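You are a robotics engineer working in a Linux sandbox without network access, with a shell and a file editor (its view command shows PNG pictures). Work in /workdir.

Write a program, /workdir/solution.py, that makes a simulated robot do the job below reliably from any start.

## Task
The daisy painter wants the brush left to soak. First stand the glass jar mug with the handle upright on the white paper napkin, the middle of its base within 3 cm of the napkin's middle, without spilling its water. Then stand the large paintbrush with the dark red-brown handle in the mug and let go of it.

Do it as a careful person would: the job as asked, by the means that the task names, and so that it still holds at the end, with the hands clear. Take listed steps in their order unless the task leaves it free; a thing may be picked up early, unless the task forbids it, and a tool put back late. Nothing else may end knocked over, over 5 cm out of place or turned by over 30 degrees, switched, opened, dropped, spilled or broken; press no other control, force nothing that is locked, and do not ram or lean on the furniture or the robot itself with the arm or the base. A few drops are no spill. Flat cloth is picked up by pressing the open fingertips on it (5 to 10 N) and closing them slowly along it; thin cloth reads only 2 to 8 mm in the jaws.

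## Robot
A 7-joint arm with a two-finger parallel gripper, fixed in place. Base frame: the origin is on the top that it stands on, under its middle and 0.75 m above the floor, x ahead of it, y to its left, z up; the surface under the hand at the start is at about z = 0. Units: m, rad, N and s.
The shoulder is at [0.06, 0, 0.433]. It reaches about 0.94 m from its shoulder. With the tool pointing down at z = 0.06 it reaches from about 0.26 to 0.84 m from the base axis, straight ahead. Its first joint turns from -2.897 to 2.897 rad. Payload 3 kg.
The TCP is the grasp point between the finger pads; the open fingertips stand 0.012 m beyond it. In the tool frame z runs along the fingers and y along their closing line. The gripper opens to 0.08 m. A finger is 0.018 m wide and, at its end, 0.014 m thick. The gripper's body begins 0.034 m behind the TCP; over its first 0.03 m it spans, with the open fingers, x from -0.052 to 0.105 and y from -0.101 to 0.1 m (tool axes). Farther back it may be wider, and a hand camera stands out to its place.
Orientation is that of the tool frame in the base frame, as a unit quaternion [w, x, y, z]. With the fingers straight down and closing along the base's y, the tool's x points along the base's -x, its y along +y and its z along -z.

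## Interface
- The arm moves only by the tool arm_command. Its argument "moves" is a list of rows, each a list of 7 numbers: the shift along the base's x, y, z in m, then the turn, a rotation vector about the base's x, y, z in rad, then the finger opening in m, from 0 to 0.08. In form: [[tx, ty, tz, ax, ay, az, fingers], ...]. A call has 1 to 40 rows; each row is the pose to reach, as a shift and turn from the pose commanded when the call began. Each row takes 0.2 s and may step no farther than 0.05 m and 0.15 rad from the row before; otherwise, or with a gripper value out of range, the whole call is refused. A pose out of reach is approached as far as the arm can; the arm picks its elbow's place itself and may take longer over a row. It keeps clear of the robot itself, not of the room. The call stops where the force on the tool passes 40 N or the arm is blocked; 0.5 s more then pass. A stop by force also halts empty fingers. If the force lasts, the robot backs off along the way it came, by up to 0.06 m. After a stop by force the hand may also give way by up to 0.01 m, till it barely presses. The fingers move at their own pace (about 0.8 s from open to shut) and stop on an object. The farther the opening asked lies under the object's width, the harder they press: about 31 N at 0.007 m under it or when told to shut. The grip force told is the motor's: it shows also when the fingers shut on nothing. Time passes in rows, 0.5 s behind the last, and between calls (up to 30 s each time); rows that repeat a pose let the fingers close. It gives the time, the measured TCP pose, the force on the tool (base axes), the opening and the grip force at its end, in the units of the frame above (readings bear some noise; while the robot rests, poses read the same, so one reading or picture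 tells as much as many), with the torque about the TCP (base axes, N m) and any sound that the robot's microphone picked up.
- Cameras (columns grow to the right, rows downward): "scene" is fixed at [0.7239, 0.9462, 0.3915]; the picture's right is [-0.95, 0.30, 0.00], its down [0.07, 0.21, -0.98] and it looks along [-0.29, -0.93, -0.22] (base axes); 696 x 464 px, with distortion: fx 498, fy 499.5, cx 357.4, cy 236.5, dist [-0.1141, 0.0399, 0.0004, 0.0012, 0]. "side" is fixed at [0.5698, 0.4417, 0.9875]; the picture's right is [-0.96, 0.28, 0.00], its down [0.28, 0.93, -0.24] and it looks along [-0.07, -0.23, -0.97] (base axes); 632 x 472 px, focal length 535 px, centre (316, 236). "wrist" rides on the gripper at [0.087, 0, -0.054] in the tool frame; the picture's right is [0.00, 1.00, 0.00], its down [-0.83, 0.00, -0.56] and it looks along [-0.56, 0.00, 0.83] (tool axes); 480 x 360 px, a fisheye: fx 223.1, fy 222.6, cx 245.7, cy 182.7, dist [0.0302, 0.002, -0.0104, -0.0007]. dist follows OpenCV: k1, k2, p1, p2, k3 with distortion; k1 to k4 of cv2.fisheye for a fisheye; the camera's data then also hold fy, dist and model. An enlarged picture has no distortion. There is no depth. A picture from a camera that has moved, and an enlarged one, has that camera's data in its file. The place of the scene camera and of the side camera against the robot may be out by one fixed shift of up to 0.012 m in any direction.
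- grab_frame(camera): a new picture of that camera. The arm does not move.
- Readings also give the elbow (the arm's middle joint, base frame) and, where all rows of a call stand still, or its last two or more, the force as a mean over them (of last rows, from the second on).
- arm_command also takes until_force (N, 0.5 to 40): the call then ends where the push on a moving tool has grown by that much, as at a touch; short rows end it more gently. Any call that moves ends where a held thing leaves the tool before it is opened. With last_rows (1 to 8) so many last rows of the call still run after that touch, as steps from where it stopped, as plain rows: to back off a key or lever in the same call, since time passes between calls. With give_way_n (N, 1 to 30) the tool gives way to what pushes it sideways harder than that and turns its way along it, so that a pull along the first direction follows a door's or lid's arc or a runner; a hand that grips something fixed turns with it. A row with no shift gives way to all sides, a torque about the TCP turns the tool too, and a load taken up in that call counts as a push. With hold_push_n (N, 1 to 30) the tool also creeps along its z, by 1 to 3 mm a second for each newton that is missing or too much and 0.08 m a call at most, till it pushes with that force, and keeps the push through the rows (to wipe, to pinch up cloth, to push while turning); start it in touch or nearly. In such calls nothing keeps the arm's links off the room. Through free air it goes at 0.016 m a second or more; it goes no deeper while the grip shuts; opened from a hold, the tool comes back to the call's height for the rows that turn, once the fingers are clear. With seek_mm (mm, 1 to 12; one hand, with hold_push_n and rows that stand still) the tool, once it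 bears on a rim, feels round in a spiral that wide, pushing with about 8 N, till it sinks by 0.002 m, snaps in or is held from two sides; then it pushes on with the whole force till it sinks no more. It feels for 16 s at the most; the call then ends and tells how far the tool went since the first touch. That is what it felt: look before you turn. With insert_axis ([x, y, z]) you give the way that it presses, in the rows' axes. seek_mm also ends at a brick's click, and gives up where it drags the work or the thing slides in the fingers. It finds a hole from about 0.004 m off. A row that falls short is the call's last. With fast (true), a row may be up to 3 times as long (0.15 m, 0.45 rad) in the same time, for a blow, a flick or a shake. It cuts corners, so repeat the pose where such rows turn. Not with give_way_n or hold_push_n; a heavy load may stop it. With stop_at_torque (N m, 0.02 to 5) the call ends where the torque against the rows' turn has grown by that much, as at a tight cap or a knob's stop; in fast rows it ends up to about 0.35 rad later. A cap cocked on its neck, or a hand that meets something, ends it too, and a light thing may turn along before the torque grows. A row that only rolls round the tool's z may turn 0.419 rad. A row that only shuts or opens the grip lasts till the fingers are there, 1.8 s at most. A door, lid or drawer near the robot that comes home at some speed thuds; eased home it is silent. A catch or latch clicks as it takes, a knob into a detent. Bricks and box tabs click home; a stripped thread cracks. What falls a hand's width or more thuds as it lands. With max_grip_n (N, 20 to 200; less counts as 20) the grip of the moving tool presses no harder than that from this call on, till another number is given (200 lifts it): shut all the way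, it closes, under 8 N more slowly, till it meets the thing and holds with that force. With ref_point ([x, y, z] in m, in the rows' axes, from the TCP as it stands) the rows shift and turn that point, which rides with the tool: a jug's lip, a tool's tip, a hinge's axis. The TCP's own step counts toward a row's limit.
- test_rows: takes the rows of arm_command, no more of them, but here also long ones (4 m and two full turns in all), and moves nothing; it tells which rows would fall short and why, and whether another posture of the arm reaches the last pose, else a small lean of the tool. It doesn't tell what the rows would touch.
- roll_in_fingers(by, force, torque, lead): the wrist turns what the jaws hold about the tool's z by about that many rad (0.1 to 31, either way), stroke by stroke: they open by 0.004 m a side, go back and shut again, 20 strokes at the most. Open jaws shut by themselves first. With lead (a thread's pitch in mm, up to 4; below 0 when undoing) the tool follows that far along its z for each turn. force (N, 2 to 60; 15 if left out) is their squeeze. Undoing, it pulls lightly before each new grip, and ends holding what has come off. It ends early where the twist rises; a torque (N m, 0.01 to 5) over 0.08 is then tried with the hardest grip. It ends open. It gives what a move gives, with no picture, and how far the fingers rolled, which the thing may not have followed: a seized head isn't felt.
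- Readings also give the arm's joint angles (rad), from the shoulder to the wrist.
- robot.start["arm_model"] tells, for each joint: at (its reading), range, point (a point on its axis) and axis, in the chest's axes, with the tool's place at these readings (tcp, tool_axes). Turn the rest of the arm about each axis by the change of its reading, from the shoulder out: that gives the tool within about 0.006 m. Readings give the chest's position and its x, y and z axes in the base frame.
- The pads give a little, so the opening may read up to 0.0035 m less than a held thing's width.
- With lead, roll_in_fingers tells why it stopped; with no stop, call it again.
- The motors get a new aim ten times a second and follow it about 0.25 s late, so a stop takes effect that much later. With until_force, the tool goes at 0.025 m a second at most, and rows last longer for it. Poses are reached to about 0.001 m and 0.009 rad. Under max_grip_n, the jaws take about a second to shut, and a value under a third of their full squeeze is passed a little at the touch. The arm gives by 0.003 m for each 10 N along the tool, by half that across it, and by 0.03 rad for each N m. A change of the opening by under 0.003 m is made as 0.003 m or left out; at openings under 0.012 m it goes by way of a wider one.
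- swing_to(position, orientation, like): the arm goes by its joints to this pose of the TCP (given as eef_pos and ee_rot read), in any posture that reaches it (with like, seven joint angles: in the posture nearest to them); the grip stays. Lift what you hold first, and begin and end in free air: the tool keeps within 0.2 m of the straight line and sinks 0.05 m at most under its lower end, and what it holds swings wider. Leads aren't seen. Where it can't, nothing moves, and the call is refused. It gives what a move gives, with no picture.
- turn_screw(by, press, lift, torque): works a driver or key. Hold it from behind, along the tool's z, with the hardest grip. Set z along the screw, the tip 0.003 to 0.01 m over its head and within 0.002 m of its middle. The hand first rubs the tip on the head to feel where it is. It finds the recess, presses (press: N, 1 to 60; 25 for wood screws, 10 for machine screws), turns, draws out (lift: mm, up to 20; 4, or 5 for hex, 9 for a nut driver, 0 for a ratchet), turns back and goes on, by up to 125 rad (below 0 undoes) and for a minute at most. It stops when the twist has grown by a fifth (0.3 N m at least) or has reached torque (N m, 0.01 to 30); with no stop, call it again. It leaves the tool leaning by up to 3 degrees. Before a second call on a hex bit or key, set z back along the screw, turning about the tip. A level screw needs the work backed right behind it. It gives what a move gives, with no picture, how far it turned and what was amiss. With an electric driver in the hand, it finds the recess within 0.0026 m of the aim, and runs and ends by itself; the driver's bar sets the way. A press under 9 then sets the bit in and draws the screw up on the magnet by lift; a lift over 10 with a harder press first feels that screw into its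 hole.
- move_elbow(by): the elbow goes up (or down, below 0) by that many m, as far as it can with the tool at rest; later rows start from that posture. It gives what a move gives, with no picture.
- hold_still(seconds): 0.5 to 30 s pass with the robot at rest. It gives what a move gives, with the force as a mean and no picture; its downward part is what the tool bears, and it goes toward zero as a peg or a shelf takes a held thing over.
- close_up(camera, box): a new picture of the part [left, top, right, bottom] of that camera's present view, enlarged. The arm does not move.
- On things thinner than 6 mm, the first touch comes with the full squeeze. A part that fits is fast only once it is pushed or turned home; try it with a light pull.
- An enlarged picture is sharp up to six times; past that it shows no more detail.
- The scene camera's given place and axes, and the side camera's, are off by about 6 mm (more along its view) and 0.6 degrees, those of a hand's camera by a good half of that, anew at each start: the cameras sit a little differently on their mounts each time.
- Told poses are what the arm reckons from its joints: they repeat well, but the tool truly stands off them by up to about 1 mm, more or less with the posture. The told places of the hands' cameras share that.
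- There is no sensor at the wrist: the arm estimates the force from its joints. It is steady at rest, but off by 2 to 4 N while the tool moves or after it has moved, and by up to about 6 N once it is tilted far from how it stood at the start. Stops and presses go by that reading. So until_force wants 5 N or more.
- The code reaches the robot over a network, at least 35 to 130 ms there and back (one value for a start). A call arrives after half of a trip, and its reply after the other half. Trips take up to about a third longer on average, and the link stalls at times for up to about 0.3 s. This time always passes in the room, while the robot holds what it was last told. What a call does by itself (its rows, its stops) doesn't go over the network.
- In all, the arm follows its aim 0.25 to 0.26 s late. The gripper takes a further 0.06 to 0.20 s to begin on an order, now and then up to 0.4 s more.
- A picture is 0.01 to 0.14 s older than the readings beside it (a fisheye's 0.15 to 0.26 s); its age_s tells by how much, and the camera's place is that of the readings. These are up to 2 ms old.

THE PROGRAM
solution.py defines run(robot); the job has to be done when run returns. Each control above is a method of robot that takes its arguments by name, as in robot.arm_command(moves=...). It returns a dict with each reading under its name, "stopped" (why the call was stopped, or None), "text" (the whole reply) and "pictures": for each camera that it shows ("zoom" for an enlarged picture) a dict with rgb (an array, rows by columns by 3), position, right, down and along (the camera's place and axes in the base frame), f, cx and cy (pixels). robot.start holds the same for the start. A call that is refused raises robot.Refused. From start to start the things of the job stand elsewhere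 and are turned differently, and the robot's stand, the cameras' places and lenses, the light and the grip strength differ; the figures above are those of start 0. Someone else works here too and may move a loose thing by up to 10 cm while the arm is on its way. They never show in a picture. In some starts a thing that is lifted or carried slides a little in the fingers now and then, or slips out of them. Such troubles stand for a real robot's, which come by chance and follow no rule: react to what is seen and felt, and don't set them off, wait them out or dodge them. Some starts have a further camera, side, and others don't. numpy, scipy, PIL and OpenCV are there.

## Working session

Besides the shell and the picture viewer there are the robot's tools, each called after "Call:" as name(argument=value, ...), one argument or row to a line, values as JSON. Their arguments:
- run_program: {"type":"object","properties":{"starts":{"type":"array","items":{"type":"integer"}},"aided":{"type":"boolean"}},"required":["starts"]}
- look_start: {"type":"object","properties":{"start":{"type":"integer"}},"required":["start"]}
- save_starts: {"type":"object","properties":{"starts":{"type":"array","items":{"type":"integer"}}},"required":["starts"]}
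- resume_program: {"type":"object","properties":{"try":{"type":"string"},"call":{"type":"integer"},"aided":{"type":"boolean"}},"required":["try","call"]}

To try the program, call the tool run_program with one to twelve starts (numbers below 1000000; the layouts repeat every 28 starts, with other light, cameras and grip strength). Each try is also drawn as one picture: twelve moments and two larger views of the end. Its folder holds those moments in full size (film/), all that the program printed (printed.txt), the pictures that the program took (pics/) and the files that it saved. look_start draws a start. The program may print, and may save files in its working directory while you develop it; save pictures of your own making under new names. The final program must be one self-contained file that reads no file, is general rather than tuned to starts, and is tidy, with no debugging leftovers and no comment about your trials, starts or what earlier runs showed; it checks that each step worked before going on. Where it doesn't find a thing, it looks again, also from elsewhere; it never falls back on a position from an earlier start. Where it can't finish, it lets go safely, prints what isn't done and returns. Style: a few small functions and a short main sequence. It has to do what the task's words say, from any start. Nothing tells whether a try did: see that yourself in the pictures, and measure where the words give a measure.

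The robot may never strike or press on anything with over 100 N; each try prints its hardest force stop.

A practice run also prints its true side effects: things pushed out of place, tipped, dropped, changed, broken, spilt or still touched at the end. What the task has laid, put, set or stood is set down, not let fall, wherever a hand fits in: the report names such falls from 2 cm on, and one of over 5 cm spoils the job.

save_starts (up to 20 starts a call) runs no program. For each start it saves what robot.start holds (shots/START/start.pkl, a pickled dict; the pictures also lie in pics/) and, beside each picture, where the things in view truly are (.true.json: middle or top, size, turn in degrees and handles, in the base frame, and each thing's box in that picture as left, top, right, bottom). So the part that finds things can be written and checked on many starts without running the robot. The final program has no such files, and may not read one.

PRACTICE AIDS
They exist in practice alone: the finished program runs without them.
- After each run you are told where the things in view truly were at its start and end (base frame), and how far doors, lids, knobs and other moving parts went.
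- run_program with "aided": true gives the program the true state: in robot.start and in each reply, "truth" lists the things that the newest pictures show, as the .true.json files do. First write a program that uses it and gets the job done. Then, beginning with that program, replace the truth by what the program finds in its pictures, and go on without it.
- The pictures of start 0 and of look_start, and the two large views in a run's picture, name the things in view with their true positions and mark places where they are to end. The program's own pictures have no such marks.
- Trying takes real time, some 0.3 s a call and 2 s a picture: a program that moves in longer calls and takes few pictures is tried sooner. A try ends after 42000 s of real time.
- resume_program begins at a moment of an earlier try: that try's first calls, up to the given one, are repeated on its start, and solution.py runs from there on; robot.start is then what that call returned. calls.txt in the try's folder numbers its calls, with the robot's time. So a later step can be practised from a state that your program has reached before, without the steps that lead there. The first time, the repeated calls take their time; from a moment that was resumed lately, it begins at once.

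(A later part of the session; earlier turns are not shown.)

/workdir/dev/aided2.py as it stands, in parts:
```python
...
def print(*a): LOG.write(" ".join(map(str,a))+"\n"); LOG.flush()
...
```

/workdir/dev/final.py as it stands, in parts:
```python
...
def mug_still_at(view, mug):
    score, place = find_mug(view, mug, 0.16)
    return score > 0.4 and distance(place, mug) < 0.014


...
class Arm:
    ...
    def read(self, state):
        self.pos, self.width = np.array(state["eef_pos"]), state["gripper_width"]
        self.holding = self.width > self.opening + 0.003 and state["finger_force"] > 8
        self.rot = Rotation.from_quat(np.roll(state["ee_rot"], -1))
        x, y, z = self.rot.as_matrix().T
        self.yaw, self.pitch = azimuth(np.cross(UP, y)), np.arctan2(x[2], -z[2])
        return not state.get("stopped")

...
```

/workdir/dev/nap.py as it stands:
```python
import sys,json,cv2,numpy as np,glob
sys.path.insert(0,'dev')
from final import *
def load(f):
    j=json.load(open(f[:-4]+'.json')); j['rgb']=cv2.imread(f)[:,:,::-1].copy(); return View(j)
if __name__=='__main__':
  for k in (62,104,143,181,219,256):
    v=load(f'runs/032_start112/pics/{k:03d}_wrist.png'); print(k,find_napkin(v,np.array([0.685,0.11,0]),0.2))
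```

Call:
run_program(
  starts=[0,1],
  aided=true,
)

```text
start 0: the program ran to its end; ended at 522 s after 285 calls; force stops 1, the hardest at 40 N; side effects: none; picture: runs/044_start0/film.png
truly, at the start (base frame, m): glass jar mug middle [0.569, 0.466, 0.059], turned -135.0 degrees; paper napkin middle [0.684, 0.112, 0.003], its own corners [[0.68, 0.175, 0.0], [0.68, 0.175, 0.001], [0.679, 0.17, 0.015], [0.685, 0.17, 0.012]], 24% lying open; large round paintbrush middle [0.417, 0.155, 0.005], turned 43.0 degrees; clean water glass middle [0.364, -0.131, 0.046], turned -135.0 degrees; vermilion paint pan middle [0.428, -0.028, 0.007], turned -135.0 degrees; red orange paint pan middle [0.439, -0.017, 0.007], turned -136.0 degrees; sky blue paint pan middle [0.413, -0.014, 0.007], turned -135.0 degrees; mauve paint pan middle [0.425, -0.002, 0.007], turned -135.0 degrees; orange paint pan middle [0.454, -0.002, 0.007], turned -135.0 degrees; leaf green paint pan middle [0.399, 0.0, 0.007], turned -135.0 degrees; rose paint pan middle [0.44, 0.013, 0.007], turned -135.0 degrees; slate grey paint pan middle [0.411, 0.012, 0.007], turned -135.0 degrees; pan tray middle [0.419, -0.008, 0.007], turned -135.0 degrees; yellow orange paint pan middle [0.466, 0.01, 0.007], turned -135.0 degrees; blue black paint pan middle [0.426, 0.027, 0.007], turned -135.0 degrees; long sponge strip middle [0.379, -0.012, 0.007]
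truly, at the end (base frame, m): glass jar mug middle [0.684, 0.07, 0.062], turned -130.0 degrees; paper napkin middle [0.694, 0.086, 0.003], its own corners [[0.699, 0.148, 0.009], [0.7, 0.145, 0.011], [0.695, 0.144, 0.014], [0.699, 0.142, 0.013]], 24% lying open; large round paintbrush middle [0.417, 0.155, 0.005], turned 43.0 degrees; daisy painting middle [0.617, 0.239, 0.011], its own corners [[0.635, 0.364, 0.011], [0.494, 0.214, 0.011], [0.6, 0.114, 0.011], [0.741, 0.263, 0.011]], 100% lying open; sketchbook middle [0.616, 0.237, 0.007], turned -133.0 degrees; short sponge piece middle [0.554, 0.111, 0.007]; phone middle [0.792, 0.219, 0.005], turned -133.0 degrees; white paint pan middle [0.546, 0.089, 0.007], turned -135.0 degrees; scarlet paint pan middle [0.531, 0.104, 0.007], turned -135.0 degrees; long sponge strip middle [0.523, 0.141, 0.007]; flesh tint paint pan middle [0.534, 0.078, 0.007], turned -134.0 degrees; pan tray middle [0.525, 0.098, 0.007], turned -135.0 degrees; deep violet paint pan middle [0.517, 0.118, 0.007], turned -134.0 degrees; bright red paint pan middle [0.52, 0.092, 0.007], turned -135.0 degrees; violet paint pan middle [0.505, 0.107, 0.007], turned -135.0 degrees; lemon yellow paint pan middle [0.519, 0.063, 0.007], turned -135.0 degrees
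truly, parts that move: paint box lid turns from 0 (shut) to 180 (open) degrees: 180 at the start, 180 to 180 on the way, 180 at the end
0.07 [0.656, 0.162, 0.069] t6 z0.007 [1] -> [0.677, 0.099, 0.063] t1 z0.003
0.06 [0.669, 0.143, 0.065] t12 z-0.001 [1, 1] -> [0.674, 0.098, 0.063] t1 z0.003
0.05 [0.666, 0.138, 0.065] t10 z-0.001 [1] -> [0.676, 0.073, 0.062] t1 z0.002
0.035 [0.668, 0.128, 0.06] t3 z0.0 [1] -> [0.683, 0.074, 0.062] t1 z0.003
  STOP [0.628, 0.3137, 0.1192] stopped in row 7: the force on the tool passed its limit at 40 N (the 
0.22 [0.615, 0.31, 0.07] t0 z0.011 [1, 1] -> [0.684, 0.07, 0.062] t1 z0.003

start 1: the program ran to its end; ended at 551 s after 337 calls; force stops 0; side effects: something was spilt; picture: runs/044_start1/film.png
truly, at the start (base frame, m): glass jar mug middle [0.409, 0.401, 0.059], turned -135.0 degrees; paper napkin middle [0.613, 0.041, 0.003], its own corners [[0.61, 0.104, 0.0], [0.609, 0.104, 0.001], [0.609, 0.099, 0.015], [0.615, 0.099, 0.012]], 24% lying open; large round paintbrush middle [0.347, 0.084, 0.005], turned 43.0 degrees
truly, at the end (base frame, m): glass jar mug middle [0.611, -0.007, 0.062], turned -142.0 degrees; paper napkin middle [0.626, 0.005, 0.003], its own corners [[0.644, 0.064, 0.009], [0.645, 0.061, 0.01], [0.639, 0.062, 0.011], [0.642, 0.059, 0.013]], 24% lying open; large round paintbrush middle [0.347, 0.084, 0.005], turned 43.0 degrees; daisy painting middle [0.547, 0.167, 0.011], its own corners [[0.565, 0.292, 0.011], [0.424, 0.143, 0.011], [0.529, 0.043, 0.011], [0.671, 0.192, 0.011]], 100% lying open; phone middle [0.721, 0.148, 0.005], turned -133.0 degrees; sketchbook middle [0.545, 0.166, 0.007], turned -133.0 degrees; short sponge piece middle [0.483, 0.04,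 0.007]; white paint pan middle [0.475, 0.019, 0.007], turned -135.0 degrees; scarlet paint pan middle [0.461, 0.033, 0.007], turned -135.0 degrees; flesh tint paint pan middle [0.463, 0.007, 0.007], turned -134.0 degrees; long sponge strip middle [0.453, 0.07, 0.007]; pan tray middle [0.455, 0.027, 0.007], turned -135.0 degrees; deep violet paint pan middle [0.446, 0.047, 0.007], turned -134.0 degrees; bright red paint pan middle [0.449, 0.021, 0.007], turned -135.0 degrees; lemon yellow paint pan middle [0.448, -0.008, 0.007], turned -135.0 degrees; violet paint pan middle [0.435, 0.036, 0.007], turned -135.0 degrees
truly, parts that move: paint box lid turns from 0 (shut) to 180 (open) degrees: 180 at the start, 180 to 180 on the way, 180 at the end
0.07 [0.572, 0.091, 0.07] t0 z0.01 [1, 1] -> [0.602, 0.024, 0.062] t1 z0.002
0.06 [0.591, 0.069, 0.066] t12 z-0.001 [1, 1, 1, 1] -> [0.615, 0.0, 0.063] t1 z0.003
0.05 [0.589, 0.065, 0.065] t14 z-0.003 [1, 1] -> [0.614, 0.001, 0.062] t1 z0.002
0.035 [0.608, 0.018, 0.062] t3 z0.0 [1] -> [0.612, 0.001, 0.062] t1 z0.002
0.22 [0.502, 0.225, 0.07] t0 z0.01 [1] -> [0.611, -0.007, 0.062] t1 z0.003
```

```bash
cd /workdir && sed -i 's/return score > 0.4 and distance(place, mug) < 0.014/return score > 0.4 and distance(place, mug) < 0.017/' dev/final.py && cp dev/final.py solution.py && awk 'length>110' solution.py; python3 -c "import ast;ast.parse(open('solution.py').read())"; sed -n 426,482p solution.py
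```

```text
# The mug

def grasp_mug(arm, mug, side):
    """Takes the mug by its neck from above, the fingers closing along side."""
    yaw = min(azimuth(side) + np.array([-0.5, 0.5]) * np.pi, key=lambda yaw: abs(wrist_turn(mug, yaw)))
    over = mug + (NECK_HEIGHT + 0.045) * UP
    ready = arm.travel(over, yaw, 0.0)
    if not mug_still_at(arm.look(), mug):  # moved, or only hard to see from aside
        ready = mug_still_at(arm.look_down(mug, CLOSE_VIEW), mug) and arm.travel(over, yaw, 0.0)
    if not ready:
        return False
    for foot in (0.0, 0.013):  # it may stand on something flat
        arm.touch_down(mug + (foot + NECK_HEIGHT) * UP, 8)
        if arm.pos[2] < foot + NECK_HEIGHT + 0.004 and abs(arm.grip_gently(NECK_WIDTH) - NECK_WIDTH) < 0.004:
            return True
        arm.grip(WIDE)
    return False


def carry_mug(arm, napkin, side):
    """Carries the mug slowly and just clear of the flat things, so that a slip does not spill it."""
    origin, neck = arm.pos, neck_pattern(arm.look(), arm.pos, arm.rot)

    def carry(point, lift):
        for spot in np.linspace(arm.pos, point, int(distance(arm.pos, point) / 0.07) + 2)[1:]:
            slide = mug_slide(neck, neck_pattern(arm.look(), arm.pos, arm.rot))
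            if slide > 0.012:  # held by the rim alone, it needs a new grip
                return False
            if not (arm.move(spot * LEVEL + (origin[2] + lift + slide) * UP, speed=0.04) and arm.holding):
                return False
        return True

    if carry(origin, 0.022) and carry(napkin + 0.18 * side, 0.022):  # nearer, the handle may hide it
        score, seen = find_napkin(arm.look(), napkin, 0.2)
        if score > 0.55 and distance(seen, napkin) > 0.015:
            arm.last_seen[find_napkin] = napkin = seen
        carry(napkin if score > 0.55 else origin, 0.026)
    arm.set_down(NECK_HEIGHT - 0.008, WIDE)
    arm.last_seen[find_mug] = arm.pos * LEVEL


def stand_mug_on_napkin(arm):
    """Gives the mug's place once it is seen to stand on the middle of the napkin."""
    for _ in range(TRIES):
        mug, napkin = arm.last_seen.get(find_mug), arm.last_seen.get(find_napkin)
        if mug is None or distance(mug, napkin) > 0.1:
            _, napkin = locate(arm, find_napkin, "napkin", 0.55)
        view, mug = locate(arm, find_mug, "mug", 0.45)
        if distance(mug, napkin) < 0.02 and stands_on_paper(view, mug):
            return mug
        side = unit(arm.first_seen[find_mug] - napkin)
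        if grasp_mug(arm, mug, side):
            carry_mug(arm, napkin, side)
    raise Unfinished("the mug does not stand on the napkin")


# The brush
```

Call:
run_program(
  starts=[124,125,126,127,128,129,130,131,132,133,134,135],
)

```text
start 124: the program ran to its end; ended at 154 s after 94 calls; force stops 0; side effects: none; picture: runs/045_start124/film.png
truly, at the start (base frame, m): glass jar mug middle [0.509, 0.043, 0.059], turned 0.0 degrees; paper napkin middle [0.337, 0.405, 0.003], its own corners [[0.295, 0.357, 0.0], [0.296, 0.357, 0.001], [0.3, 0.36, 0.015], [0.295, 0.365, 0.012]], 24% lying open; large round paintbrush middle [0.496, 0.186, 0.005], turned 178.0 degrees; burnt sienna paint pan middle [0.472, 0.244, 0.007], turned 89.0 degrees; red ochre paint pan middle [0.451, 0.244, 0.007], turned 90.0 degrees; raw sienna paint pan middle [0.492, 0.244, 0.007], turned 89.0 degrees; raw umber paint pan middle [0.515, 0.244, 0.007], turned 90.0 degrees; pan tray middle [0.472, 0.252, 0.007], turned 90.0 degrees; viridian paint pan middle [0.472, 0.26, 0.007], turned 90.0 degrees; emerald paint pan middle [0.451, 0.26, 0.007], turned 90.0 degrees; burnt umber paint pan middle [0.535, 0.244, 0.007], turned 91.0 degrees; deep green paint pan middle [0.492, 0.26, 0.007], turned 90.0 degrees; sap green paint pan middle [0.515, 0.26, 0.007], turned 90.0 degrees; sepia paint pan middle [0.555, 0.244, 0.007], turned 91.0 degrees; pan tray middle [0.535, 0.252, 0.007], turned 90.0 degrees; pine green paint pan middle [0.535, 0.26, 0.007], turned 89.0 degrees
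truly, at the end (base frame, m): glass jar mug middle [0.36, 0.404, 0.062], turned 0.0 degrees; paper napkin middle [0.339, 0.404, 0.003], its own corners [[0.295, 0.359, 0.001], [0.296, 0.36, 0.004], [0.301, 0.36, 0.016], [0.298, 0.365, 0.016]], 24% lying open; large round paintbrush middle [0.36, 0.402, 0.11], turned -174.0 degrees; phone middle [0.185, 0.405, 0.005], turned 2.0 degrees; daisy painting middle [0.295, 0.27, 0.011], its own corners [[0.194, 0.194, 0.011], [0.4, 0.2, 0.011], [0.395, 0.346, 0.011], [0.19, 0.339, 0.011]], 100% lying open; sketchbook middle [0.297, 0.27, 0.007], turned 2.0 degrees; short sponge piece middle [0.43, 0.313, 0.007]; long sponge strip middle [0.43, 0.27, 0.007]; white paint pan middle [0.451, 0.323, 0.007], turned 0.0 degrees; pencil middle [0.04, 0.25, 0.004], turned 82.0 degrees; desk fan plug middle [0.18, 0.708, 0.13], turned 0.0 degrees; scarlet paint pan middle [0.451, 0.302, 0.007], turned 0.0 degrees; deep violet paint pan middle [0.451, 0.282, 0.007], turned 1.0 degrees; pan tray middle [0.459, 0.302, 0.007], turned 0.0 degrees; flesh tint paint pan middle [0.467, 0.323, 0.007], turned 1.0 degrees; emerald paint pan middle [0.451, 0.26, 0.007], turned 90.0 degrees
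truly, parts that move: window handle turns from 0 (shut) to 90 (open) degrees: 0 at the start, 0 to 0 on the way, 0 at the end; desk fan vanes turns from 0 (shut) to 180 (open) degrees: 0 at the start, 0 to 0 on the way, 0 at the end

start 125: the program ran to its end; ended at 199 s after 120 calls; force stops 0; side effects: none; picture: runs/045_start125/film.png
truly, at the start (base frame, m): glass jar mug middle [0.289, 0.313, 0.059], turned -135.0 degrees; paper napkin middle [0.613, 0.112, 0.003], its own corners [[0.61, 0.175, 0.0], [0.609, 0.175, 0.001], [0.609, 0.17, 0.015], [0.615, 0.17, 0.012]], 24% lying open; large round paintbrush middle [0.347, 0.155, 0.005], turned 43.0 degrees; long sponge strip middle [0.453, 0.141, 0.007]; red ochre paint pan middle [0.419, 0.145, 0.007], turned -45.0 degrees; emerald paint pan middle [0.431, 0.133, 0.007], turned -45.0 degrees; deep violet paint pan middle [0.446, 0.118, 0.007], turned -134.0 degrees; burnt sienna paint pan middle [0.405, 0.13, 0.007], turned -46.0 degrees; viridian paint pan middle [0.416, 0.119, 0.007], turned -45.0 degrees; violet paint pan middle [0.435, 0.107, 0.007], turned -135.0 degrees; scarlet paint pan middle [0.461, 0.104, 0.007], turned -135.0 degrees; short sponge piece middle [0.483, 0.111, 0.007]; pan tray middle [0.41, 0.124, 0.007], turned -45.0 degrees; bright red paint pan middle [0.449, 0.092, 0.007], turned -135.0 degrees; raw sienna paint pan middle [0.39, 0.116, 0.007], turned -46.0 degrees; deep green paint pan middle [0.402, 0.104, 0.007], turned -45.0 degrees
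truly, at the end (base frame, m): glass jar mug middle [0.602, 0.101, 0.062], turned -136.0 degrees; paper napkin middle [0.612, 0.112, 0.003], its own corners [[0.61, 0.176, 0.0], [0.611, 0.174, 0.001], [0.608, 0.17, 0.016], [0.614, 0.169, 0.014]], 24% lying open; large round paintbrush middle [0.625, 0.102, 0.111], turned 144.0 degrees; long sponge strip middle [0.453, 0.141, 0.007]; short sponge piece middle [0.483, 0.111, 0.007]; deep violet paint pan middle [0.446, 0.118, 0.007], turned -134.0 degrees; scarlet paint pan middle [0.461, 0.104, 0.007], turned -135.0 degrees; emerald paint pan middle [0.431, 0.133, 0.007], turned -45.0 degrees; white paint pan middle [0.475, 0.089, 0.007], turned -135.0 degrees; violet paint pan middle [0.435, 0.107, 0.007], turned -135.0 degrees; red ochre paint pan middle [0.419, 0.145, 0.007], turned -45.0 degrees; bright red paint pan middle [0.449, 0.092, 0.007], turned -135.0 degrees; pan tray middle [0.455, 0.098, 0.007], turned -135.0 degrees; viridian paint pan middle [0.416, 0.119, 0.007], turned -45.0 degrees; flesh tint paint pan middle [0.463, 0.078, 0.007], turned -134.0 degrees; burnt sienna paint pan middle [0.405, 0.13, 0.007], turned -46.0 degrees
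truly, parts that move: paint box lid turns from 0 (shut) to 180 (open) degrees: 180 at the start, 180 to 180 on the way, 180 at the end

start 126: the program ran to its end; ended at 152 s after 92 calls; force stops 0; side effects: none; picture: runs/045_start126/film.png
truly, at the start (base frame, m): glass jar mug middle [0.318, 0.442, 0.059], turned -135.0 degrees; paper napkin middle [0.684, 0.112, 0.003], its own corners [[0.681, 0.175, 0.0], [0.68, 0.175, 0.001], [0.679, 0.17, 0.015], [0.685, 0.17, 0.012]], 24% lying open; large round paintbrush middle [0.417, 0.154, 0.005], turned 43.0 degrees; red ochre paint pan middle [0.49, 0.145, 0.007], turned -45.0 degrees; burnt sienna paint pan middle [0.475, 0.13, 0.007], turned -46.0 degrees; emerald paint pan middle [0.501, 0.133, 0.007], turned -45.0 degrees; long sponge strip middle [0.523, 0.141, 0.007]; raw sienna paint pan middle [0.461, 0.116, 0.007], turned -46.0 degrees; viridian paint pan middle [0.487, 0.119, 0.007], turned -45.0 degrees; pan tray middle [0.481, 0.124, 0.007], turned -45.0 degrees; deep violet paint pan middle [0.517, 0.118, 0.007], turned -134.0 degrees; deep green paint pan middle [0.473, 0.104, 0.007], turned -45.0 degrees; raw umber paint pan middle [0.445, 0.1, 0.007], turned -45.0 degrees; violet paint pan middle [0.505, 0.106, 0.007], turned -135.0 degrees; daisy painting middle [0.619, 0.237, 0.011], its own corners [[0.636, 0.362, 0.011], [0.495, 0.212, 0.011], [0.602, 0.112, 0.011], [0.742, 0.262, 0.011]], 100% lying open; indigo paint pan middle [0.49, 0.091, 0.007], turned -135.0 degrees
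truly, at the end (base frame, m): glass jar mug middle [0.67, 0.102, 0.062], turned -135.0 degrees; paper napkin middle [0.682, 0.113, 0.003], its own corners [[0.677, 0.176, 0.0], [0.677, 0.175, 0.001], [0.675, 0.171, 0.014], [0.68, 0.17, 0.013]], 24% lying open; large round paintbrush middle [0.694, 0.103, 0.111], turned 147.0 degrees; long sponge strip middle [0.523, 0.141, 0.007]; deep violet paint pan middle [0.517, 0.118, 0.007], turned -134.0 degrees; emerald paint pan middle [0.501, 0.133, 0.007], turned -45.0 degrees; red ochre paint pan middle [0.49, 0.145, 0.007], turned -45.0 degrees; scarlet paint pan middle [0.531, 0.104, 0.007], turned -135.0 degrees; short sponge piece middle [0.554, 0.111, 0.007]; violet paint pan middle [0.505, 0.106, 0.007], turned -135.0 degrees; viridian paint pan middle [0.487, 0.119, 0.007], turned -45.0 degrees; bright red paint pan middle [0.52, 0.092, 0.007], turned -135.0 degrees; burnt sienna paint pan middle [0.475, 0.13, 0.007], turned -46.0 degrees; white paint pan middle [0.546, 0.089, 0.007], turned -135.0 degrees; pan tray middle [0.525, 0.098, 0.007], turned -135.0 degrees; pan tray middle [0.481, 0.124, 0.007], turned -45.0 degrees
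truly, parts that move: paint box lid turns from 0 (shut) to 180 (open) degrees: 180 at the start, 180 to 180 on the way, 180 at the end

start 127: the program ran to its end; ended at 154 s after 90 calls; force stops 0; side effects: none; picture: runs/045_start127/film.png
truly, at the start (base frame, m): glass jar mug middle [0.548, 0.055, 0.059], turned 0.0 degrees; paper napkin middle [0.387, 0.405, 0.003], its own corners [[0.345, 0.357, 0.0], [0.346, 0.357, 0.001], [0.35, 0.36, 0.015], [0.345, 0.365, 0.012]], 24% lying open; large round paintbrush middle [0.546, 0.186, 0.005], turned 178.0 degrees; burnt sienna paint pan middle [0.522, 0.244, 0.007], turned 89.0 degrees; red ochre paint pan middle [0.501, 0.244, 0.007], turned 90.0 degrees; raw sienna paint pan middle [0.542, 0.244, 0.007], turned 89.0 degrees; viridian paint pan middle [0.522, 0.26, 0.007], turned 90.0 degrees; raw umber paint pan middle [0.565, 0.244, 0.007], turned 90.0 degrees; emerald paint pan middle [0.501, 0.26, 0.007], turned 90.0 degrees; deep green paint pan middle [0.542, 0.26, 0.007], turned 90.0 degrees; pan tray middle [0.522, 0.252, 0.007], turned 90.0 degrees; sap green paint pan middle [0.565, 0.26, 0.007], turned 90.0 degrees; burnt umber paint pan middle [0.585, 0.244, 0.007], turned 91.0 degrees; violet paint pan middle [0.517, 0.282, 0.007], turned 0.0 degrees; long sponge strip middle [0.48, 0.27, 0.007]; deep violet paint pan middle [0.501, 0.282, 0.007], turned 1.0 degrees
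truly, at the end (base frame, m): glass jar mug middle [0.407, 0.405, 0.062], turned 0.0 degrees; paper napkin middle [0.389, 0.404, 0.003], its own corners [[0.345, 0.358, 0.001], [0.346, 0.359, 0.003], [0.352, 0.359, 0.017], [0.348, 0.365, 0.016]], 24% lying open; large round paintbrush middle [0.407, 0.404, 0.11], turned -179.0 degrees; phone middle [0.235, 0.405, 0.005], turned 2.0 degrees; daisy painting middle [0.345, 0.27, 0.011], its own corners [[0.244, 0.194, 0.011], [0.45, 0.2, 0.011], [0.445, 0.346, 0.011], [0.24, 0.339, 0.011]], 100% lying open; sketchbook middle [0.347, 0.27, 0.007], turned 2.0 degrees; short sponge piece middle [0.48, 0.313, 0.007]; desk fan plug middle [0.23, 0.708, 0.13], turned 0.0 degrees; pencil middle [0.09, 0.25, 0.004], turned 82.0 degrees; long sponge strip middle [0.48, 0.27, 0.007]; white paint pan middle [0.501, 0.323, 0.007], turned 0.0 degrees; scarlet paint pan middle [0.501, 0.302, 0.007], turned 0.0 degrees; deep violet paint pan middle [0.501, 0.282, 0.007], turned 1.0 degrees; pan tray middle [0.509, 0.302, 0.007], turned 0.0 degrees; flesh tint paint pan middle [0.517, 0.323, 0.007], turned 1.0 degrees; emerald paint pan middle [0.501, 0.26, 0.007], turned 90.0 degrees
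truly, parts that move: desk fan vanes turns from 0 (shut) to 180 (open) degrees: 0 at the start, 0 to 0 on the way, 0 at the end; desk fan speed dial turns from 0 (shut) to 120 (open) degrees: 0 at the start, 0 to 0 on the way, 0 at the end

start 128: the program ran to its end; ended at 174 s after 108 calls; force stops 0; side effects: none; picture: runs/045_start128/film.png
truly, at the start (base frame, m): glass jar mug middle [0.249, 0.281, 0.059], turned -135.0 degrees; paper napkin middle [0.613, 0.041, 0.003], its own corners [[0.61, 0.104, 0.0], [0.609, 0.104, 0.001], [0.609, 0.099, 0.015], [0.615, 0.099, 0.012]], 24% lying open; large round paintbrush middle [0.347, 0.084, 0.005], turned 43.0 degrees; white paint pan middle [0.475, 0.019, 0.007], turned -135.0 degrees; short sponge piece middle [0.483, 0.04, 0.007]; flesh tint paint pan middle [0.463, 0.007, 0.007], turned -134.0 degrees; scarlet paint pan middle [0.461, 0.033, 0.007], turned -135.0 degrees; bright red paint pan middle [0.449, 0.021, 0.007], turned -135.0 degrees; lemon yellow paint pan middle [0.448, -0.008, 0.007], turned -135.0 degrees; pan tray middle [0.455, 0.027, 0.007], turned -135.0 degrees; deep violet paint pan middle [0.446, 0.047, 0.007], turned -134.0 degrees; deep red paint pan middle [0.434, 0.006, 0.007], turned -136.0 degrees; violet paint pan middle [0.435, 0.036, 0.007], turned -135.0 degrees; mid yellow paint pan middle [0.437, -0.019, 0.007], turned -135.0 degrees; long sponge strip middle [0.453, 0.07, 0.007]; crimson paint pan middle [0.422, -0.005, 0.007], turned -135.0 degrees
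truly, at the end (base frame, m): glass jar mug middle [0.599, 0.029, 0.062], turned -137.0 degrees; paper napkin middle [0.612, 0.041, 0.003], its own corners [[0.61, 0.105, 0.0], [0.611, 0.103, 0.001], [0.607, 0.1, 0.015], [0.613, 0.098, 0.014]], 24% lying open; large round paintbrush middle [0.622, 0.029, 0.111], turned 138.0 degrees; long sponge strip middle [0.453, 0.07, 0.007]; short sponge piece middle [0.483, 0.04, 0.007]; deep violet paint pan middle [0.446, 0.047, 0.007], turned -134.0 degrees; emerald paint pan middle [0.431, 0.062, 0.007], turned -45.0 degrees; scarlet paint pan middle [0.461, 0.033, 0.007], turned -135.0 degrees; red ochre paint pan middle [0.419, 0.074, 0.007], turned -45.0 degrees; violet paint pan middle [0.435, 0.036, 0.007], turned -135.0 degrees; white paint pan middle [0.475, 0.019, 0.007], turned -135.0 degrees; bright red paint pan middle [0.449, 0.021, 0.007], turned -135.0 degrees; viridian paint pan middle [0.416, 0.048, 0.007], turned -45.0 degrees; pan tray middle [0.455, 0.027, 0.007], turned -135.0 degrees; burnt sienna paint pan middle [0.405, 0.06, 0.007], turned -46.0 degrees; flesh tint paint pan middle [0.463, 0.007, 0.007], turned -134.0 degrees
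truly, parts that move: paint box lid turns from 0 (shut) to 180 (open) degrees: 180 at the start, 180 to 180 on the way, 180 at the end

start 129: the program ran to its end; ended at 166 s after 96 calls; force stops 0; side effects: none; picture: runs/045_start129/film.png
truly, at the start (base frame, m): glass jar mug middle [0.39, -0.053, 0.059], turned 0.0 degrees; paper napkin middle [0.387, 0.405, 0.003], its own corners [[0.345, 0.357, 0.0], [0.346, 0.357, 0.001], [0.35, 0.36, 0.015], [0.345, 0.365, 0.012]], 24% lying open; large round paintbrush middle [0.546, 0.186, 0.005], turned 178.0 degrees; red ochre paint pan middle [0.501, 0.244, 0.007], turned 90.0 degrees; burnt sienna paint pan middle [0.522, 0.244, 0.007], turned 89.0 degrees; raw sienna paint pan middle [0.542, 0.244, 0.007], turned 89.0 degrees; emerald paint pan middle [0.501, 0.26, 0.007], turned 90.0 degrees; pan tray middle [0.522, 0.252, 0.007], turned 90.0 degrees; viridian paint pan middle [0.522, 0.26, 0.007], turned 90.0 degrees; raw umber paint pan middle [0.565, 0.244, 0.007], turned 90.0 degrees; long sponge strip middle [0.48, 0.27, 0.007]; deep green paint pan middle [0.542, 0.26, 0.007], turned 90.0 degrees; burnt umber paint pan middle [0.585, 0.244, 0.007], turned 91.0 degrees; deep violet paint pan middle [0.501, 0.282, 0.007], turned 1.0 degrees; sap green paint pan middle [0.565, 0.26, 0.007], turned 90.0 degrees; violet paint pan middle [0.517, 0.282, 0.007], turned 0.0 degrees
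truly, at the end (base frame, m): glass jar mug middle [0.409, 0.405, 0.062], turned 0.0 degrees; paper napkin middle [0.389, 0.404, 0.003], its own corners [[0.347, 0.359, 0.014], [0.348, 0.359, 0.014], [0.352, 0.359, 0.017], [0.349, 0.365, 0.017]], 24% lying open; large round paintbrush middle [0.409, 0.403, 0.11], turned -179.0 degrees; phone middle [0.235, 0.405, 0.005], turned 2.0 degrees; daisy painting middle [0.345, 0.27, 0.011], its own corners [[0.244, 0.194, 0.011], [0.45, 0.2, 0.011], [0.445, 0.346, 0.011], [0.24, 0.339, 0.011]], 100% lying open; sketchbook middle [0.347, 0.27, 0.007], turned 2.0 degrees; short sponge piece middle [0.48, 0.313, 0.007]; desk fan plug middle [0.23, 0.708, 0.13], turned 0.0 degrees; pencil middle [0.09, 0.25, 0.004], turned 82.0 degrees; long sponge strip middle [0.48, 0.27, 0.007]; white paint pan middle [0.501, 0.323, 0.007], turned 0.0 degrees; scarlet paint pan middle [0.501, 0.302, 0.007], turned 0.0 degrees; deep violet paint pan middle [0.501, 0.282, 0.007], turned 1.0 degrees; pan tray middle [0.509, 0.302, 0.007], turned 0.0 degrees; flesh tint paint pan middle [0.517, 0.323, 0.007], turned 1.0 degrees; emerald paint pan middle [0.501, 0.26, 0.007], turned 90.0 degrees
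truly, parts that move: window handle turns from 0 (shut) to 90 (open) degrees: 0 at the start, 0 to 0 on the way, 0 at the end; desk fan vanes turns from 0 (shut) to 180 (open) degrees: 0 at the start, 0 to 0 on the way, 0 at the end; desk fan speed dial turns from 0 (shut) to 120 (open) degrees: 0 at the start, 0 to 0 on the way, 0 at the end

start 130: the program ran to its end; ended at 142 s after 88 calls; force stops 0; side effects: none; picture: runs/045_start130/film.png
truly, at the start (base frame, m): glass jar mug middle [0.275, 0.22, 0.059], turned -135.0 degrees; paper napkin middle [0.613, 0.041, 0.003], its own corners [[0.61, 0.104, 0.0], [0.609, 0.104, 0.001], [0.609, 0.099, 0.015], [0.615, 0.099, 0.012]], 24% lying open; large round paintbrush middle [0.347, 0.084, 0.005], turned 43.0 degrees; daisy painting middle [0.548, 0.167, 0.011], its own corners [[0.565, 0.291, 0.011], [0.425, 0.141, 0.011], [0.531, 0.042, 0.011], [0.672, 0.192, 0.011]], 100% lying open; sketchbook middle [0.546, 0.165, 0.007], turned -133.0 degrees; red ochre paint pan middle [0.419, 0.074, 0.007], turned -45.0 degrees; long sponge strip middle [0.453, 0.07, 0.007]; emerald paint pan middle [0.431, 0.062, 0.007], turned -45.0 degrees; burnt sienna paint pan middle [0.405, 0.06, 0.007], turned -46.0 degrees; pan tray middle [0.41, 0.054, 0.007], turned -45.0 degrees; viridian paint pan middle [0.416, 0.048, 0.007], turned -45.0 degrees; deep violet paint pan middle [0.446, 0.047, 0.007], turned -134.0 degrees; raw sienna paint pan middle [0.39, 0.045, 0.007], turned -46.0 degrees; violet paint pan middle [0.435, 0.036, 0.007], turned -135.0 degrees; deep green paint pan middle [0.402, 0.034, 0.007], turned -45.0 degrees; short sponge piece middle [0.483, 0.04, 0.007]
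truly, at the end (base frame, m): glass jar mug middle [0.602, 0.028, 0.063], turned -135.0 degrees; paper napkin middle [0.611, 0.041, 0.003], its own corners [[0.609, 0.104, 0.0], [0.61, 0.103, 0.001], [0.607, 0.099, 0.017], [0.613, 0.097, 0.015]], 24% lying open; large round paintbrush middle [0.625, 0.03, 0.111], turned 137.0 degrees; long sponge strip middle [0.453, 0.07, 0.007]; short sponge piece middle [0.483, 0.04, 0.007]; deep violet paint pan middle [0.446, 0.047, 0.007], turned -134.0 degrees; emerald paint pan middle [0.431, 0.062, 0.007], turned -45.0 degrees; scarlet paint pan middle [0.461, 0.033, 0.007], turned -135.0 degrees; red ochre paint pan middle [0.419, 0.074, 0.007], turned -45.0 degrees; white paint pan middle [0.475, 0.019, 0.007], turned -135.0 degrees; violet paint pan middle [0.435, 0.036, 0.007], turned -135.0 degrees; bright red paint pan middle [0.449, 0.021, 0.007], turned -135.0 degrees; pan tray middle [0.455, 0.027, 0.007], turned -135.0 degrees; daisy painting middle [0.548, 0.167, 0.011], its own corners [[0.565, 0.291, 0.011], [0.425, 0.141, 0.011], [0.531, 0.042, 0.011], [0.672, 0.192, 0.011]], 100% lying open; viridian paint pan middle [0.416, 0.048, 0.007], turned -45.0 degrees; flesh tint paint pan middle [0.463, 0.007, 0.007], turned -134.0 degrees
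truly, parts that move: paint box lid turns from 0 (shut) to 180 (open) degrees: 180 at the start, 180 to 180 on the way, 180 at the end

start 131: the program ran to its end; ended at 148 s after 90 calls; force stops 0; side effects: none; picture: runs/045_start131/film.png
truly, at the start (base frame, m): glass jar mug middle [0.29, 0.26, 0.059], turned -135.0 degrees; paper napkin middle [0.684, 0.112, 0.003], its own corners [[0.68, 0.175, 0.0], [0.68, 0.175, 0.001], [0.679, 0.17, 0.015], [0.685, 0.17, 0.012]], 24% lying open; large round paintbrush middle [0.417, 0.155, 0.005], turned 43.0 degrees; lid middle [0.583, -0.223, 0.063], turned -126.0 degrees; water mister trigger middle [0.397, -0.466, 0.18], turned to -0.0 degrees (shut 0.0, open 20.0); lid middle [0.632, -0.191, 0.063], turned -138.0 degrees; water jug middle [0.308, -0.272, 0.073], turned 175.0 degrees; brush pot middle [0.481, -0.283, 0.049], turned -135.0 degrees; desk lamp plug middle [0.571, -0.43, 0.13], turned -135.0 degrees; clean water glass middle [0.364, -0.131, 0.046], turned -135.0 degrees; lid middle [0.665, -0.141, 0.063], turned -150.0 degrees; pink ink bottle middle [0.583, -0.223, 0.033], turned -126.0 degrees; yellow ink bottle middle [0.632, -0.191, 0.033], turned -138.0 degrees; water mister middle [0.41, -0.438, 0.112], turned 65.0 degrees; vermilion paint pan middle [0.428, -0.028, 0.007], turned -135.0 degrees; red orange paint pan middle [0.439, -0.017, 0.007], turned -136.0 degrees
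truly, at the end (base frame, m): glass jar mug middle [0.672, 0.099, 0.062], turned -135.0 degrees; paper napkin middle [0.683, 0.111, 0.003], its own corners [[0.681, 0.175, 0.0], [0.682, 0.173, 0.001], [0.679, 0.169, 0.017], [0.685, 0.168, 0.015]], 24% lying open; large round paintbrush middle [0.694, 0.099, 0.111], turned 144.0 degrees; long sponge strip middle [0.523, 0.141, 0.007]; deep violet paint pan middle [0.517, 0.118, 0.007], turned -134.0 degrees; emerald paint pan middle [0.501, 0.133, 0.007], turned -45.0 degrees; scarlet paint pan middle [0.531, 0.104, 0.007], turned -135.0 degrees; short sponge piece middle [0.554, 0.111, 0.007]; red ochre paint pan middle [0.49, 0.145, 0.007], turned -45.0 degrees; violet paint pan middle [0.505, 0.107, 0.007], turned -135.0 degrees; white paint pan middle [0.546, 0.089, 0.007], turned -135.0 degrees; bright red paint pan middle [0.52, 0.092, 0.007], turned -135.0 degrees; viridian paint pan middle [0.487, 0.119, 0.007], turned -45.0 degrees; pan tray middle [0.525, 0.098, 0.007], turned -135.0 degrees; burnt sienna paint pan middle [0.475, 0.13, 0.007], turned -46.0 degrees; flesh tint paint pan middle [0.534, 0.078, 0.007], turned -134.0 degrees
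truly, parts that move: water mister trigger turns from 0 (shut) to 20 (open) degrees: -0 at the start, -0 to -0 on the way, -0 at the end; paint box lid turns from 0 (shut) to 180 (open) degrees: 180 at the start, 180 to 180 on the way, 180 at the end

start 132: the program ran to its end; ended at 185 s after 116 calls; force stops 0; side effects: none; picture: runs/045_start132/film.png
truly, at the start (base frame, m): glass jar mug middle [0.282, 0.358, 0.059], turned -135.0 degrees; paper napkin middle [0.613, 0.112, 0.003], its own corners [[0.61, 0.175, 0.0], [0.609, 0.175, 0.001], [0.609, 0.17, 0.015], [0.615, 0.17, 0.012]], 24% lying open; large round paintbrush middle [0.347, 0.154, 0.005], turned 43.0 degrees
truly, at the end (base frame, m): glass jar mug middle [0.6, 0.099, 0.062], turned -134.0 degrees; paper napkin middle [0.612, 0.111, 0.003], its own corners [[0.611, 0.175, 0.0], [0.611, 0.173, 0.001], [0.608, 0.17, 0.015], [0.614, 0.169, 0.014]], 24% lying open; large round paintbrush middle [0.624, 0.103, 0.111], turned 146.0 degrees; long sponge strip middle [0.453, 0.141, 0.007]; short sponge piece middle [0.483, 0.111, 0.007]; deep violet paint pan middle [0.446, 0.118, 0.007], turned -134.0 degrees; scarlet paint pan middle [0.461, 0.104, 0.007], turned -135.0 degrees; emerald paint pan middle [0.431, 0.133, 0.007], turned -45.0 degrees; red ochre paint pan middle [0.419, 0.145, 0.007], turned -45.0 degrees; white paint pan middle [0.475, 0.089, 0.007], turned -135.0 degrees; violet paint pan middle [0.435, 0.106, 0.007], turned -135.0 degrees; bright red paint pan middle [0.449, 0.092, 0.007], turned -135.0 degrees; pan tray middle [0.455, 0.098, 0.007], turned -135.0 degrees; viridian paint pan middle [0.416, 0.119, 0.007], turned -45.0 degrees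; flesh tint paint pan middle [0.463, 0.078, 0.007], turned -134.0 degrees; burnt sienna paint pan middle [0.405, 0.13, 0.007], turned -46.0 degrees
truly, parts that move: paint box lid turns from 0 (shut) to 180 (open) degrees: 180 at the start, 180 to 180 on the way, 180 at the end

start 133: the program ran to its end; ended at 141 s after 84 calls; force stops 0; side effects: none; picture: runs/045_start133/film.png
truly, at the start (base frame, m): glass jar mug middle [0.589, 0.401, 0.059], turned -135.0 degrees; paper napkin middle [0.684, 0.112, 0.003], its own corners [[0.68, 0.175, 0.0], [0.68, 0.175, 0.001], [0.679, 0.17, 0.015], [0.685, 0.17, 0.012]], 24% lying open; large round paintbrush middle [0.417, 0.155, 0.005], turned 43.0 degrees; deep green paint pan middle [0.473, 0.104, 0.007], turned -45.0 degrees; indigo paint pan middle [0.49, 0.092, 0.007], turned -135.0 degrees; viridian paint pan middle [0.487, 0.119, 0.007], turned -45.0 degrees; ultramarine paint pan middle [0.479, 0.08, 0.007], turned -135.0 degrees; violet paint pan middle [0.505, 0.107, 0.007], turned -135.0 degrees; raw sienna paint pan middle [0.461, 0.116, 0.007], turned -46.0 degrees; sap green paint pan middle [0.457, 0.088, 0.007], turned -45.0 degrees; burnt sienna paint pan middle [0.475, 0.13, 0.007], turned -46.0 degrees; deep red paint pan middle [0.505, 0.077, 0.007], turned -136.0 degrees; emerald paint pan middle [0.501, 0.133, 0.007], turned -45.0 degrees; raw umber paint pan middle [0.445, 0.1, 0.007], turned -45.0 degrees; crimson paint pan middle [0.493, 0.066, 0.007], turned -135.0 degrees; deep violet paint pan middle [0.517, 0.118, 0.007], turned -134.0 degrees
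truly, at the end (base frame, m): glass jar mug middle [0.672, 0.098, 0.062], turned -134.0 degrees; paper napkin middle [0.683, 0.112, 0.003], its own corners [[0.681, 0.175, 0.0], [0.681, 0.173, 0.002], [0.678, 0.169, 0.017], [0.684, 0.168, 0.016]], 24% lying open; large round paintbrush middle [0.695, 0.1, 0.111], turned 144.0 degrees; long sponge strip middle [0.523, 0.141, 0.007]; deep violet paint pan middle [0.517, 0.118, 0.007], turned -134.0 degrees; emerald paint pan middle [0.501, 0.133, 0.007], turned -45.0 degrees; scarlet paint pan middle [0.531, 0.104, 0.007], turned -135.0 degrees; short sponge piece middle [0.554, 0.111, 0.007]; red ochre paint pan middle [0.49, 0.145, 0.007], turned -45.0 degrees; violet paint pan middle [0.505, 0.107, 0.007], turned -135.0 degrees; bright red paint pan middle [0.52, 0.092, 0.007], turned -135.0 degrees; viridian paint pan middle [0.487, 0.119, 0.007], turned -45.0 degrees; white paint pan middle [0.546, 0.089, 0.007], turned -135.0 degrees; pan tray middle [0.525, 0.098, 0.007], turned -135.0 degrees; burnt sienna paint pan middle [0.475, 0.13, 0.007], turned -46.0 degrees; flesh tint paint pan middle [0.534, 0.078, 0.007], turned -134.0 degrees
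truly, parts that move: paint box lid turns from 0 (shut) to 180 (open) degrees: 180 at the start, 180 to 180 on the way, 180 at the end

start 134: the program ran to its end; ended at 249 s after 143 calls; force stops 0; side effects: none; picture: runs/045_start134/film.png
truly, at the start (base frame, m): glass jar mug middle [0.56, 0.38, 0.059], turned -135.0 degrees; paper napkin middle [0.684, 0.112, 0.003], its own corners [[0.68, 0.175, 0.0], [0.68, 0.175, 0.001], [0.679, 0.17, 0.015], [0.685, 0.17, 0.012]], 24% lying open; large round paintbrush middle [0.417, 0.155, 0.005], turned 43.0 degrees; clean water glass middle [0.364, -0.131, 0.046], turned -135.0 degrees; vermilion paint pan middle [0.428, -0.028, 0.007], turned -135.0 degrees; red orange paint pan middle [0.439, -0.017, 0.007], turned -136.0 degrees; sky blue paint pan middle [0.413, -0.014, 0.007], turned -135.0 degrees; mauve paint pan middle [0.425, -0.002, 0.007], turned -135.0 degrees; orange paint pan middle [0.454, -0.002, 0.007], turned -135.0 degrees; rose paint pan middle [0.44, 0.013, 0.007], turned -135.0 degrees; leaf green paint pan middle [0.399, 0.0, 0.007], turned -135.0 degrees; slate grey paint pan middle [0.411, 0.012, 0.007], turned -135.0 degrees; pan tray middle [0.419, -0.008, 0.007], turned -135.0 degrees; yellow orange paint pan middle [0.466, 0.01, 0.007], turned -135.0 degrees; blue black paint pan middle [0.426, 0.027, 0.007], turned -135.0 degrees; maroon paint pan middle [0.452, 0.024, 0.007], turned -134.0 degrees
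truly, at the end (base frame, m): glass jar mug middle [0.672, 0.096, 0.063], turned -135.0 degrees; paper napkin middle [0.682, 0.111, 0.003], its own corners [[0.68, 0.174, 0.0], [0.681, 0.172, 0.002], [0.678, 0.169, 0.017], [0.684, 0.168, 0.015]], 24% lying open; large round paintbrush middle [0.695, 0.097, 0.111], turned 143.0 degrees; long sponge strip middle [0.523, 0.141, 0.007]; deep violet paint pan middle [0.517, 0.118, 0.007], turned -134.0 degrees; emerald paint pan middle [0.501, 0.133, 0.007], turned -45.0 degrees; scarlet paint pan middle [0.531, 0.104, 0.007], turned -135.0 degrees; short sponge piece middle [0.554, 0.111, 0.007]; red ochre paint pan middle [0.49, 0.145, 0.007], turned -45.0 degrees; violet paint pan middle [0.505, 0.107, 0.007], turned -135.0 degrees; bright red paint pan middle [0.52, 0.092, 0.007], turned -135.0 degrees; viridian paint pan middle [0.487, 0.119, 0.007], turned -45.0 degrees; white paint pan middle [0.546, 0.089, 0.007], turned -135.0 degrees; burnt sienna paint pan middle [0.475, 0.13, 0.007], turned -46.0 degrees; pan tray middle [0.525, 0.098, 0.007], turned -135.0 degrees; flesh tint paint pan middle [0.534, 0.078, 0.007], turned -134.0 degrees
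truly, parts that move: paint box lid turns from 0 (shut) to 180 (open) degrees: 180 at the start, 180 to 180 on the way, 180 at the end

start 135: the program ran to its end; ended at 269 s after 163 calls; force stops 0; side effects: none; picture: runs/045_start135/film.png
truly, at the start (base frame, m): glass jar mug middle [0.298, 0.386, 0.059], turned -135.0 degrees; paper napkin middle [0.684, 0.112, 0.003], its own corners [[0.68, 0.175, 0.0], [0.68, 0.175, 0.001], [0.679, 0.17, 0.015], [0.685, 0.17, 0.012]], 24% lying open; large round paintbrush middle [0.417, 0.155, 0.005], turned 43.0 degrees
truly, at the end (base frame, m): glass jar mug middle [0.674, 0.102, 0.063], turned -136.0 degrees; paper napkin middle [0.683, 0.112, 0.003], its own corners [[0.681, 0.175, 0.0], [0.681, 0.174, 0.001], [0.679, 0.169, 0.016], [0.685, 0.168, 0.014]], 24% lying open; large round paintbrush middle [0.7, 0.107, 0.111], turned 144.0 degrees; long sponge strip middle [0.523, 0.141, 0.007]; deep violet paint pan middle [0.517, 0.118, 0.007], turned -134.0 degrees; emerald paint pan middle [0.501, 0.133, 0.007], turned -45.0 degrees; short sponge piece middle [0.554, 0.111, 0.007]; scarlet paint pan middle [0.531, 0.104, 0.007], turned -135.0 degrees; red ochre paint pan middle [0.49, 0.145, 0.007], turned -45.0 degrees; violet paint pan middle [0.505, 0.107, 0.007], turned -135.0 degrees; white paint pan middle [0.546, 0.089, 0.007], turned -135.0 degrees; bright red paint pan middle [0.52, 0.092, 0.007], turned -135.0 degrees; viridian paint pan middle [0.487, 0.119, 0.007], turned -45.0 degrees; pan tray middle [0.525, 0.098, 0.007], turned -135.0 degrees; burnt sienna paint pan middle [0.475, 0.13, 0.007], turned -46.0 degrees; flesh tint paint pan middle [0.534,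 0.078, 0.007], turned -134.0 degrees
truly, parts that move: paint box lid turns from 0 (shut) to 180 (open) degrees: 180 at the start, 180 to 180 on the way, 180 at the end
```

```bash
cd /workdir && for d in runs/045_*; do echo -n "$d: "; cat $d/printed.txt | wc -c; done; cat > dev/story.py <<'E'
import sys,json,glob,numpy as np
sys.path.insert(0,'dev')
from final import *
from nap import load
# what each picture of a try was taken for, from the camera's place alone
for d in sorted(glob.glob(f'runs/{sys.argv[1]}_*')):
    if len(sys.argv)>2 and d.split('start')[1] not in sys.argv[2:]: continue
    out=[]
    for f in sorted(glob.glob(d+'/pics/*_wrist.json'))[1:]:
        j=json.load(open(f)); p=np.array(j['position'])
        out.append(f"{f[-14:-11]}:{p[0]:.2f},{p[1]:.2f},{p[2]:.3f}")
    print(d[5:],*out)
E
python3 dev/story.py 045 125 128 132 134 135
```

```text
runs/045_start124: 0
runs/045_start125: 0
runs/045_start126: 0
runs/045_start127: 0
runs/045_start128: 0
runs/045_start129: 0
runs/045_start130: 0
runs/045_start131: 0
runs/045_start132: 0
runs/045_start133: 0
runs/045_start134: 0
runs/045_start135: 0
045_start125 004:0.40,0.27,0.520 007:0.61,0.11,0.370 011:0.48,0.00,0.520 013:0.40,0.27,0.520 017:0.29,0.33,0.370 021:0.25,0.25,0.208 026:0.25,0.25,0.163 027:0.25,0.25,0.163 029:0.25,0.25,0.185 037:0.61,0.11,0.370 039:0.33,0.30,0.370 043:0.26,0.24,0.208 048:0.26,0.24,0.163 049:0.26,0.24,0.163 052:0.26,0.24,0.185 054:0.31,0.21,0.185 057:0.37,0.18,0.186 059:0.42,0.14,0.185 060:0.42,0.14,0.185 063:0.47,0.11,0.190 065:0.51,0.07,0.189 076:0.61,0.11,0.370 079:0.48,0.00,0.520 083:0.34,0.14,0.370 088:0.22,0.04,0.116 100:0.34,0.14,0.370 105:0.23,0.09,0.095 112:0.61,0.11,0.370 115:0.33,0.17,0.370 117:0.32,0.24,0.371 122:0.25,0.16,0.095 133:0.61,0.03,0.453 134:0.61,0.03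,0.453 136:0.59,0.13,0.396 147:0.49,0.09,0.420
045_start128 004:0.48,-0.00,0.520 007:0.61,0.04,0.370 011:0.48,0.00,0.520 013:0.40,0.27,0.519 017:0.25,0.29,0.370 021:0.21,0.22,0.207 026:0.21,0.22,0.162 027:0.21,0.22,0.162 030:0.21,0.22,0.184 032:0.26,0.18,0.184 040:0.61,0.04,0.369 042:0.34,0.23,0.371 046:0.27,0.18,0.208 051:0.27,0.18,0.163 052:0.27,0.18,0.163 054:0.27,0.18,0.185 057:0.32,0.15,0.185 060:0.36,0.11,0.186 062:0.41,0.07,0.184 063:0.41,0.07,0.184 066:0.46,0.04,0.188 068:0.51,0.01,0.189 079:0.61,0.04,0.370 082:0.48,-0.00,0.520 086:0.36,0.07,0.369 091:0.23,-0.03,0.120 103:0.36,0.07,0.369 108:0.24,0.02,0.105 119:0.59,-0.04,0.452 120:0.59,-0.04,0.452 122:0.58,0.07,0.386 133:0.49,0.03,0.419
045_start132 004:0.17,0.45,0.520 006:0.40,0.27,0.520 010:0.61,0.11,0.370 014:0.48,0.00,0.519 018:0.30,0.37,0.370 022:0.24,0.30,0.207 027:0.24,0.30,0.162 028:0.24,0.30,0.162 030:0.24,0.30,0.185 033:0.28,0.26,0.185 035:0.33,0.23,0.184 038:0.37,0.19,0.184 040:0.42,0.16,0.185 041:0.42,0.16,0.185 050:0.61,0.11,0.370 052:0.47,0.22,0.370 056:0.42,0.16,0.208 066:0.42,0.16,0.176 067:0.42,0.16,0.176 069:0.42,0.16,0.197 072:0.42,0.16,0.198 073:0.42,0.16,0.198 075:0.47,0.12,0.201 078:0.51,0.08,0.201 088:0.61,0.11,0.370 092:0.48,0.00,0.520 095:0.34,0.14,0.370 100:0.22,0.04,0.115 112:0.34,0.14,0.370 117:0.23,0.09,0.095 128:0.60,0.03,0.452 129:0.60,0.03,0.452 131:0.59,0.13,0.396 142:0.49,0.09,0.420
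045_start134 004:0.48,0.00,0.519 007:0.68,0.10,0.369 011:0.48,0.00,0.520 015:0.56,0.39,0.370 019:0.49,0.36,0.208 024:0.49,0.36,0.163 025:0.49,0.36,0.163 028:0.49,0.36,0.184 030:0.51,0.30,0.185 033:0.54,0.24,0.186 034:0.54,0.24,0.186 036:0.56,0.19,0.189 039:0.58,0.13,0.189 049:0.68,0.11,0.369 053:0.48,0.00,0.520 057:0.39,0.13,0.369 062:0.28,0.03,0.095 075:0.39,0.13,0.369 080:0.30,0.09,0.094 087:0.68,0.11,0.369 090:0.38,0.15,0.369 092:0.44,0.21,0.370 097:0.37,0.15,0.095 107:0.54,0.09,0.420 109:0.61,0.10,0.419 112:0.68,0.11,0.369 114:0.44,0.21,0.370 119:0.37,0.15,0.095 130:0.67,0.03,0.452 131:0.67,0.03,0.452 143:0.68,0.11,0.370 145:0.44,0.21,0.370 150:0.37,0.15,0.095 160:0.67,0.03,0.452 161:0.67,0.03,0.452 164:0.66,0.12,0.396 174:0.54,0.09,0.420
045_start135 004:0.40,0.27,0.520 008:0.69,0.11,0.370 011:0.48,0.00,0.520 015:0.32,0.39,0.370 019:0.26,0.33,0.207 024:0.26,0.33,0.165 025:0.26,0.33,0.165 028:0.26,0.33,0.184 030:0.30,0.29,0.187 033:0.35,0.26,0.187 035:0.40,0.22,0.188 038:0.44,0.19,0.187 040:0.49,0.15,0.187 041:0.49,0.15,0.187 044:0.54,0.12,0.191 046:0.59,0.08,0.191 057:0.69,0.11,0.370 060:0.48,0.00,0.520 064:0.40,0.13,0.370 069:0.28,0.03,0.095 082:0.40,0.13,0.369 087:0.31,0.09,0.094 094:0.69,0.12,0.370 097:0.38,0.15,0.371 099:0.35,0.22,0.370 104:0.28,0.15,0.095 115:0.55,0.09,0.420 117:0.62,0.10,0.420 120:0.69,0.11,0.370 122:0.36,0.22,0.370 127:0.29,0.15,0.094 136:0.55,0.09,0.419 138:0.62,0.10,0.420 142:0.69,0.11,0.370 144:0.36,0.22,0.371 149:0.29,0.15,0.094 159:0.55,0.09,0.419 161:0.62,0.10,0.420 164:0.69,0.11,0.370 167:0.36,0.21,0.371 171:0.30,0.15,0.094 182:0.68,0.03,0.453 183:0.68,0.03,0.452 185:0.67,0.13,0.394 195:0.55,0.09,0.421
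```

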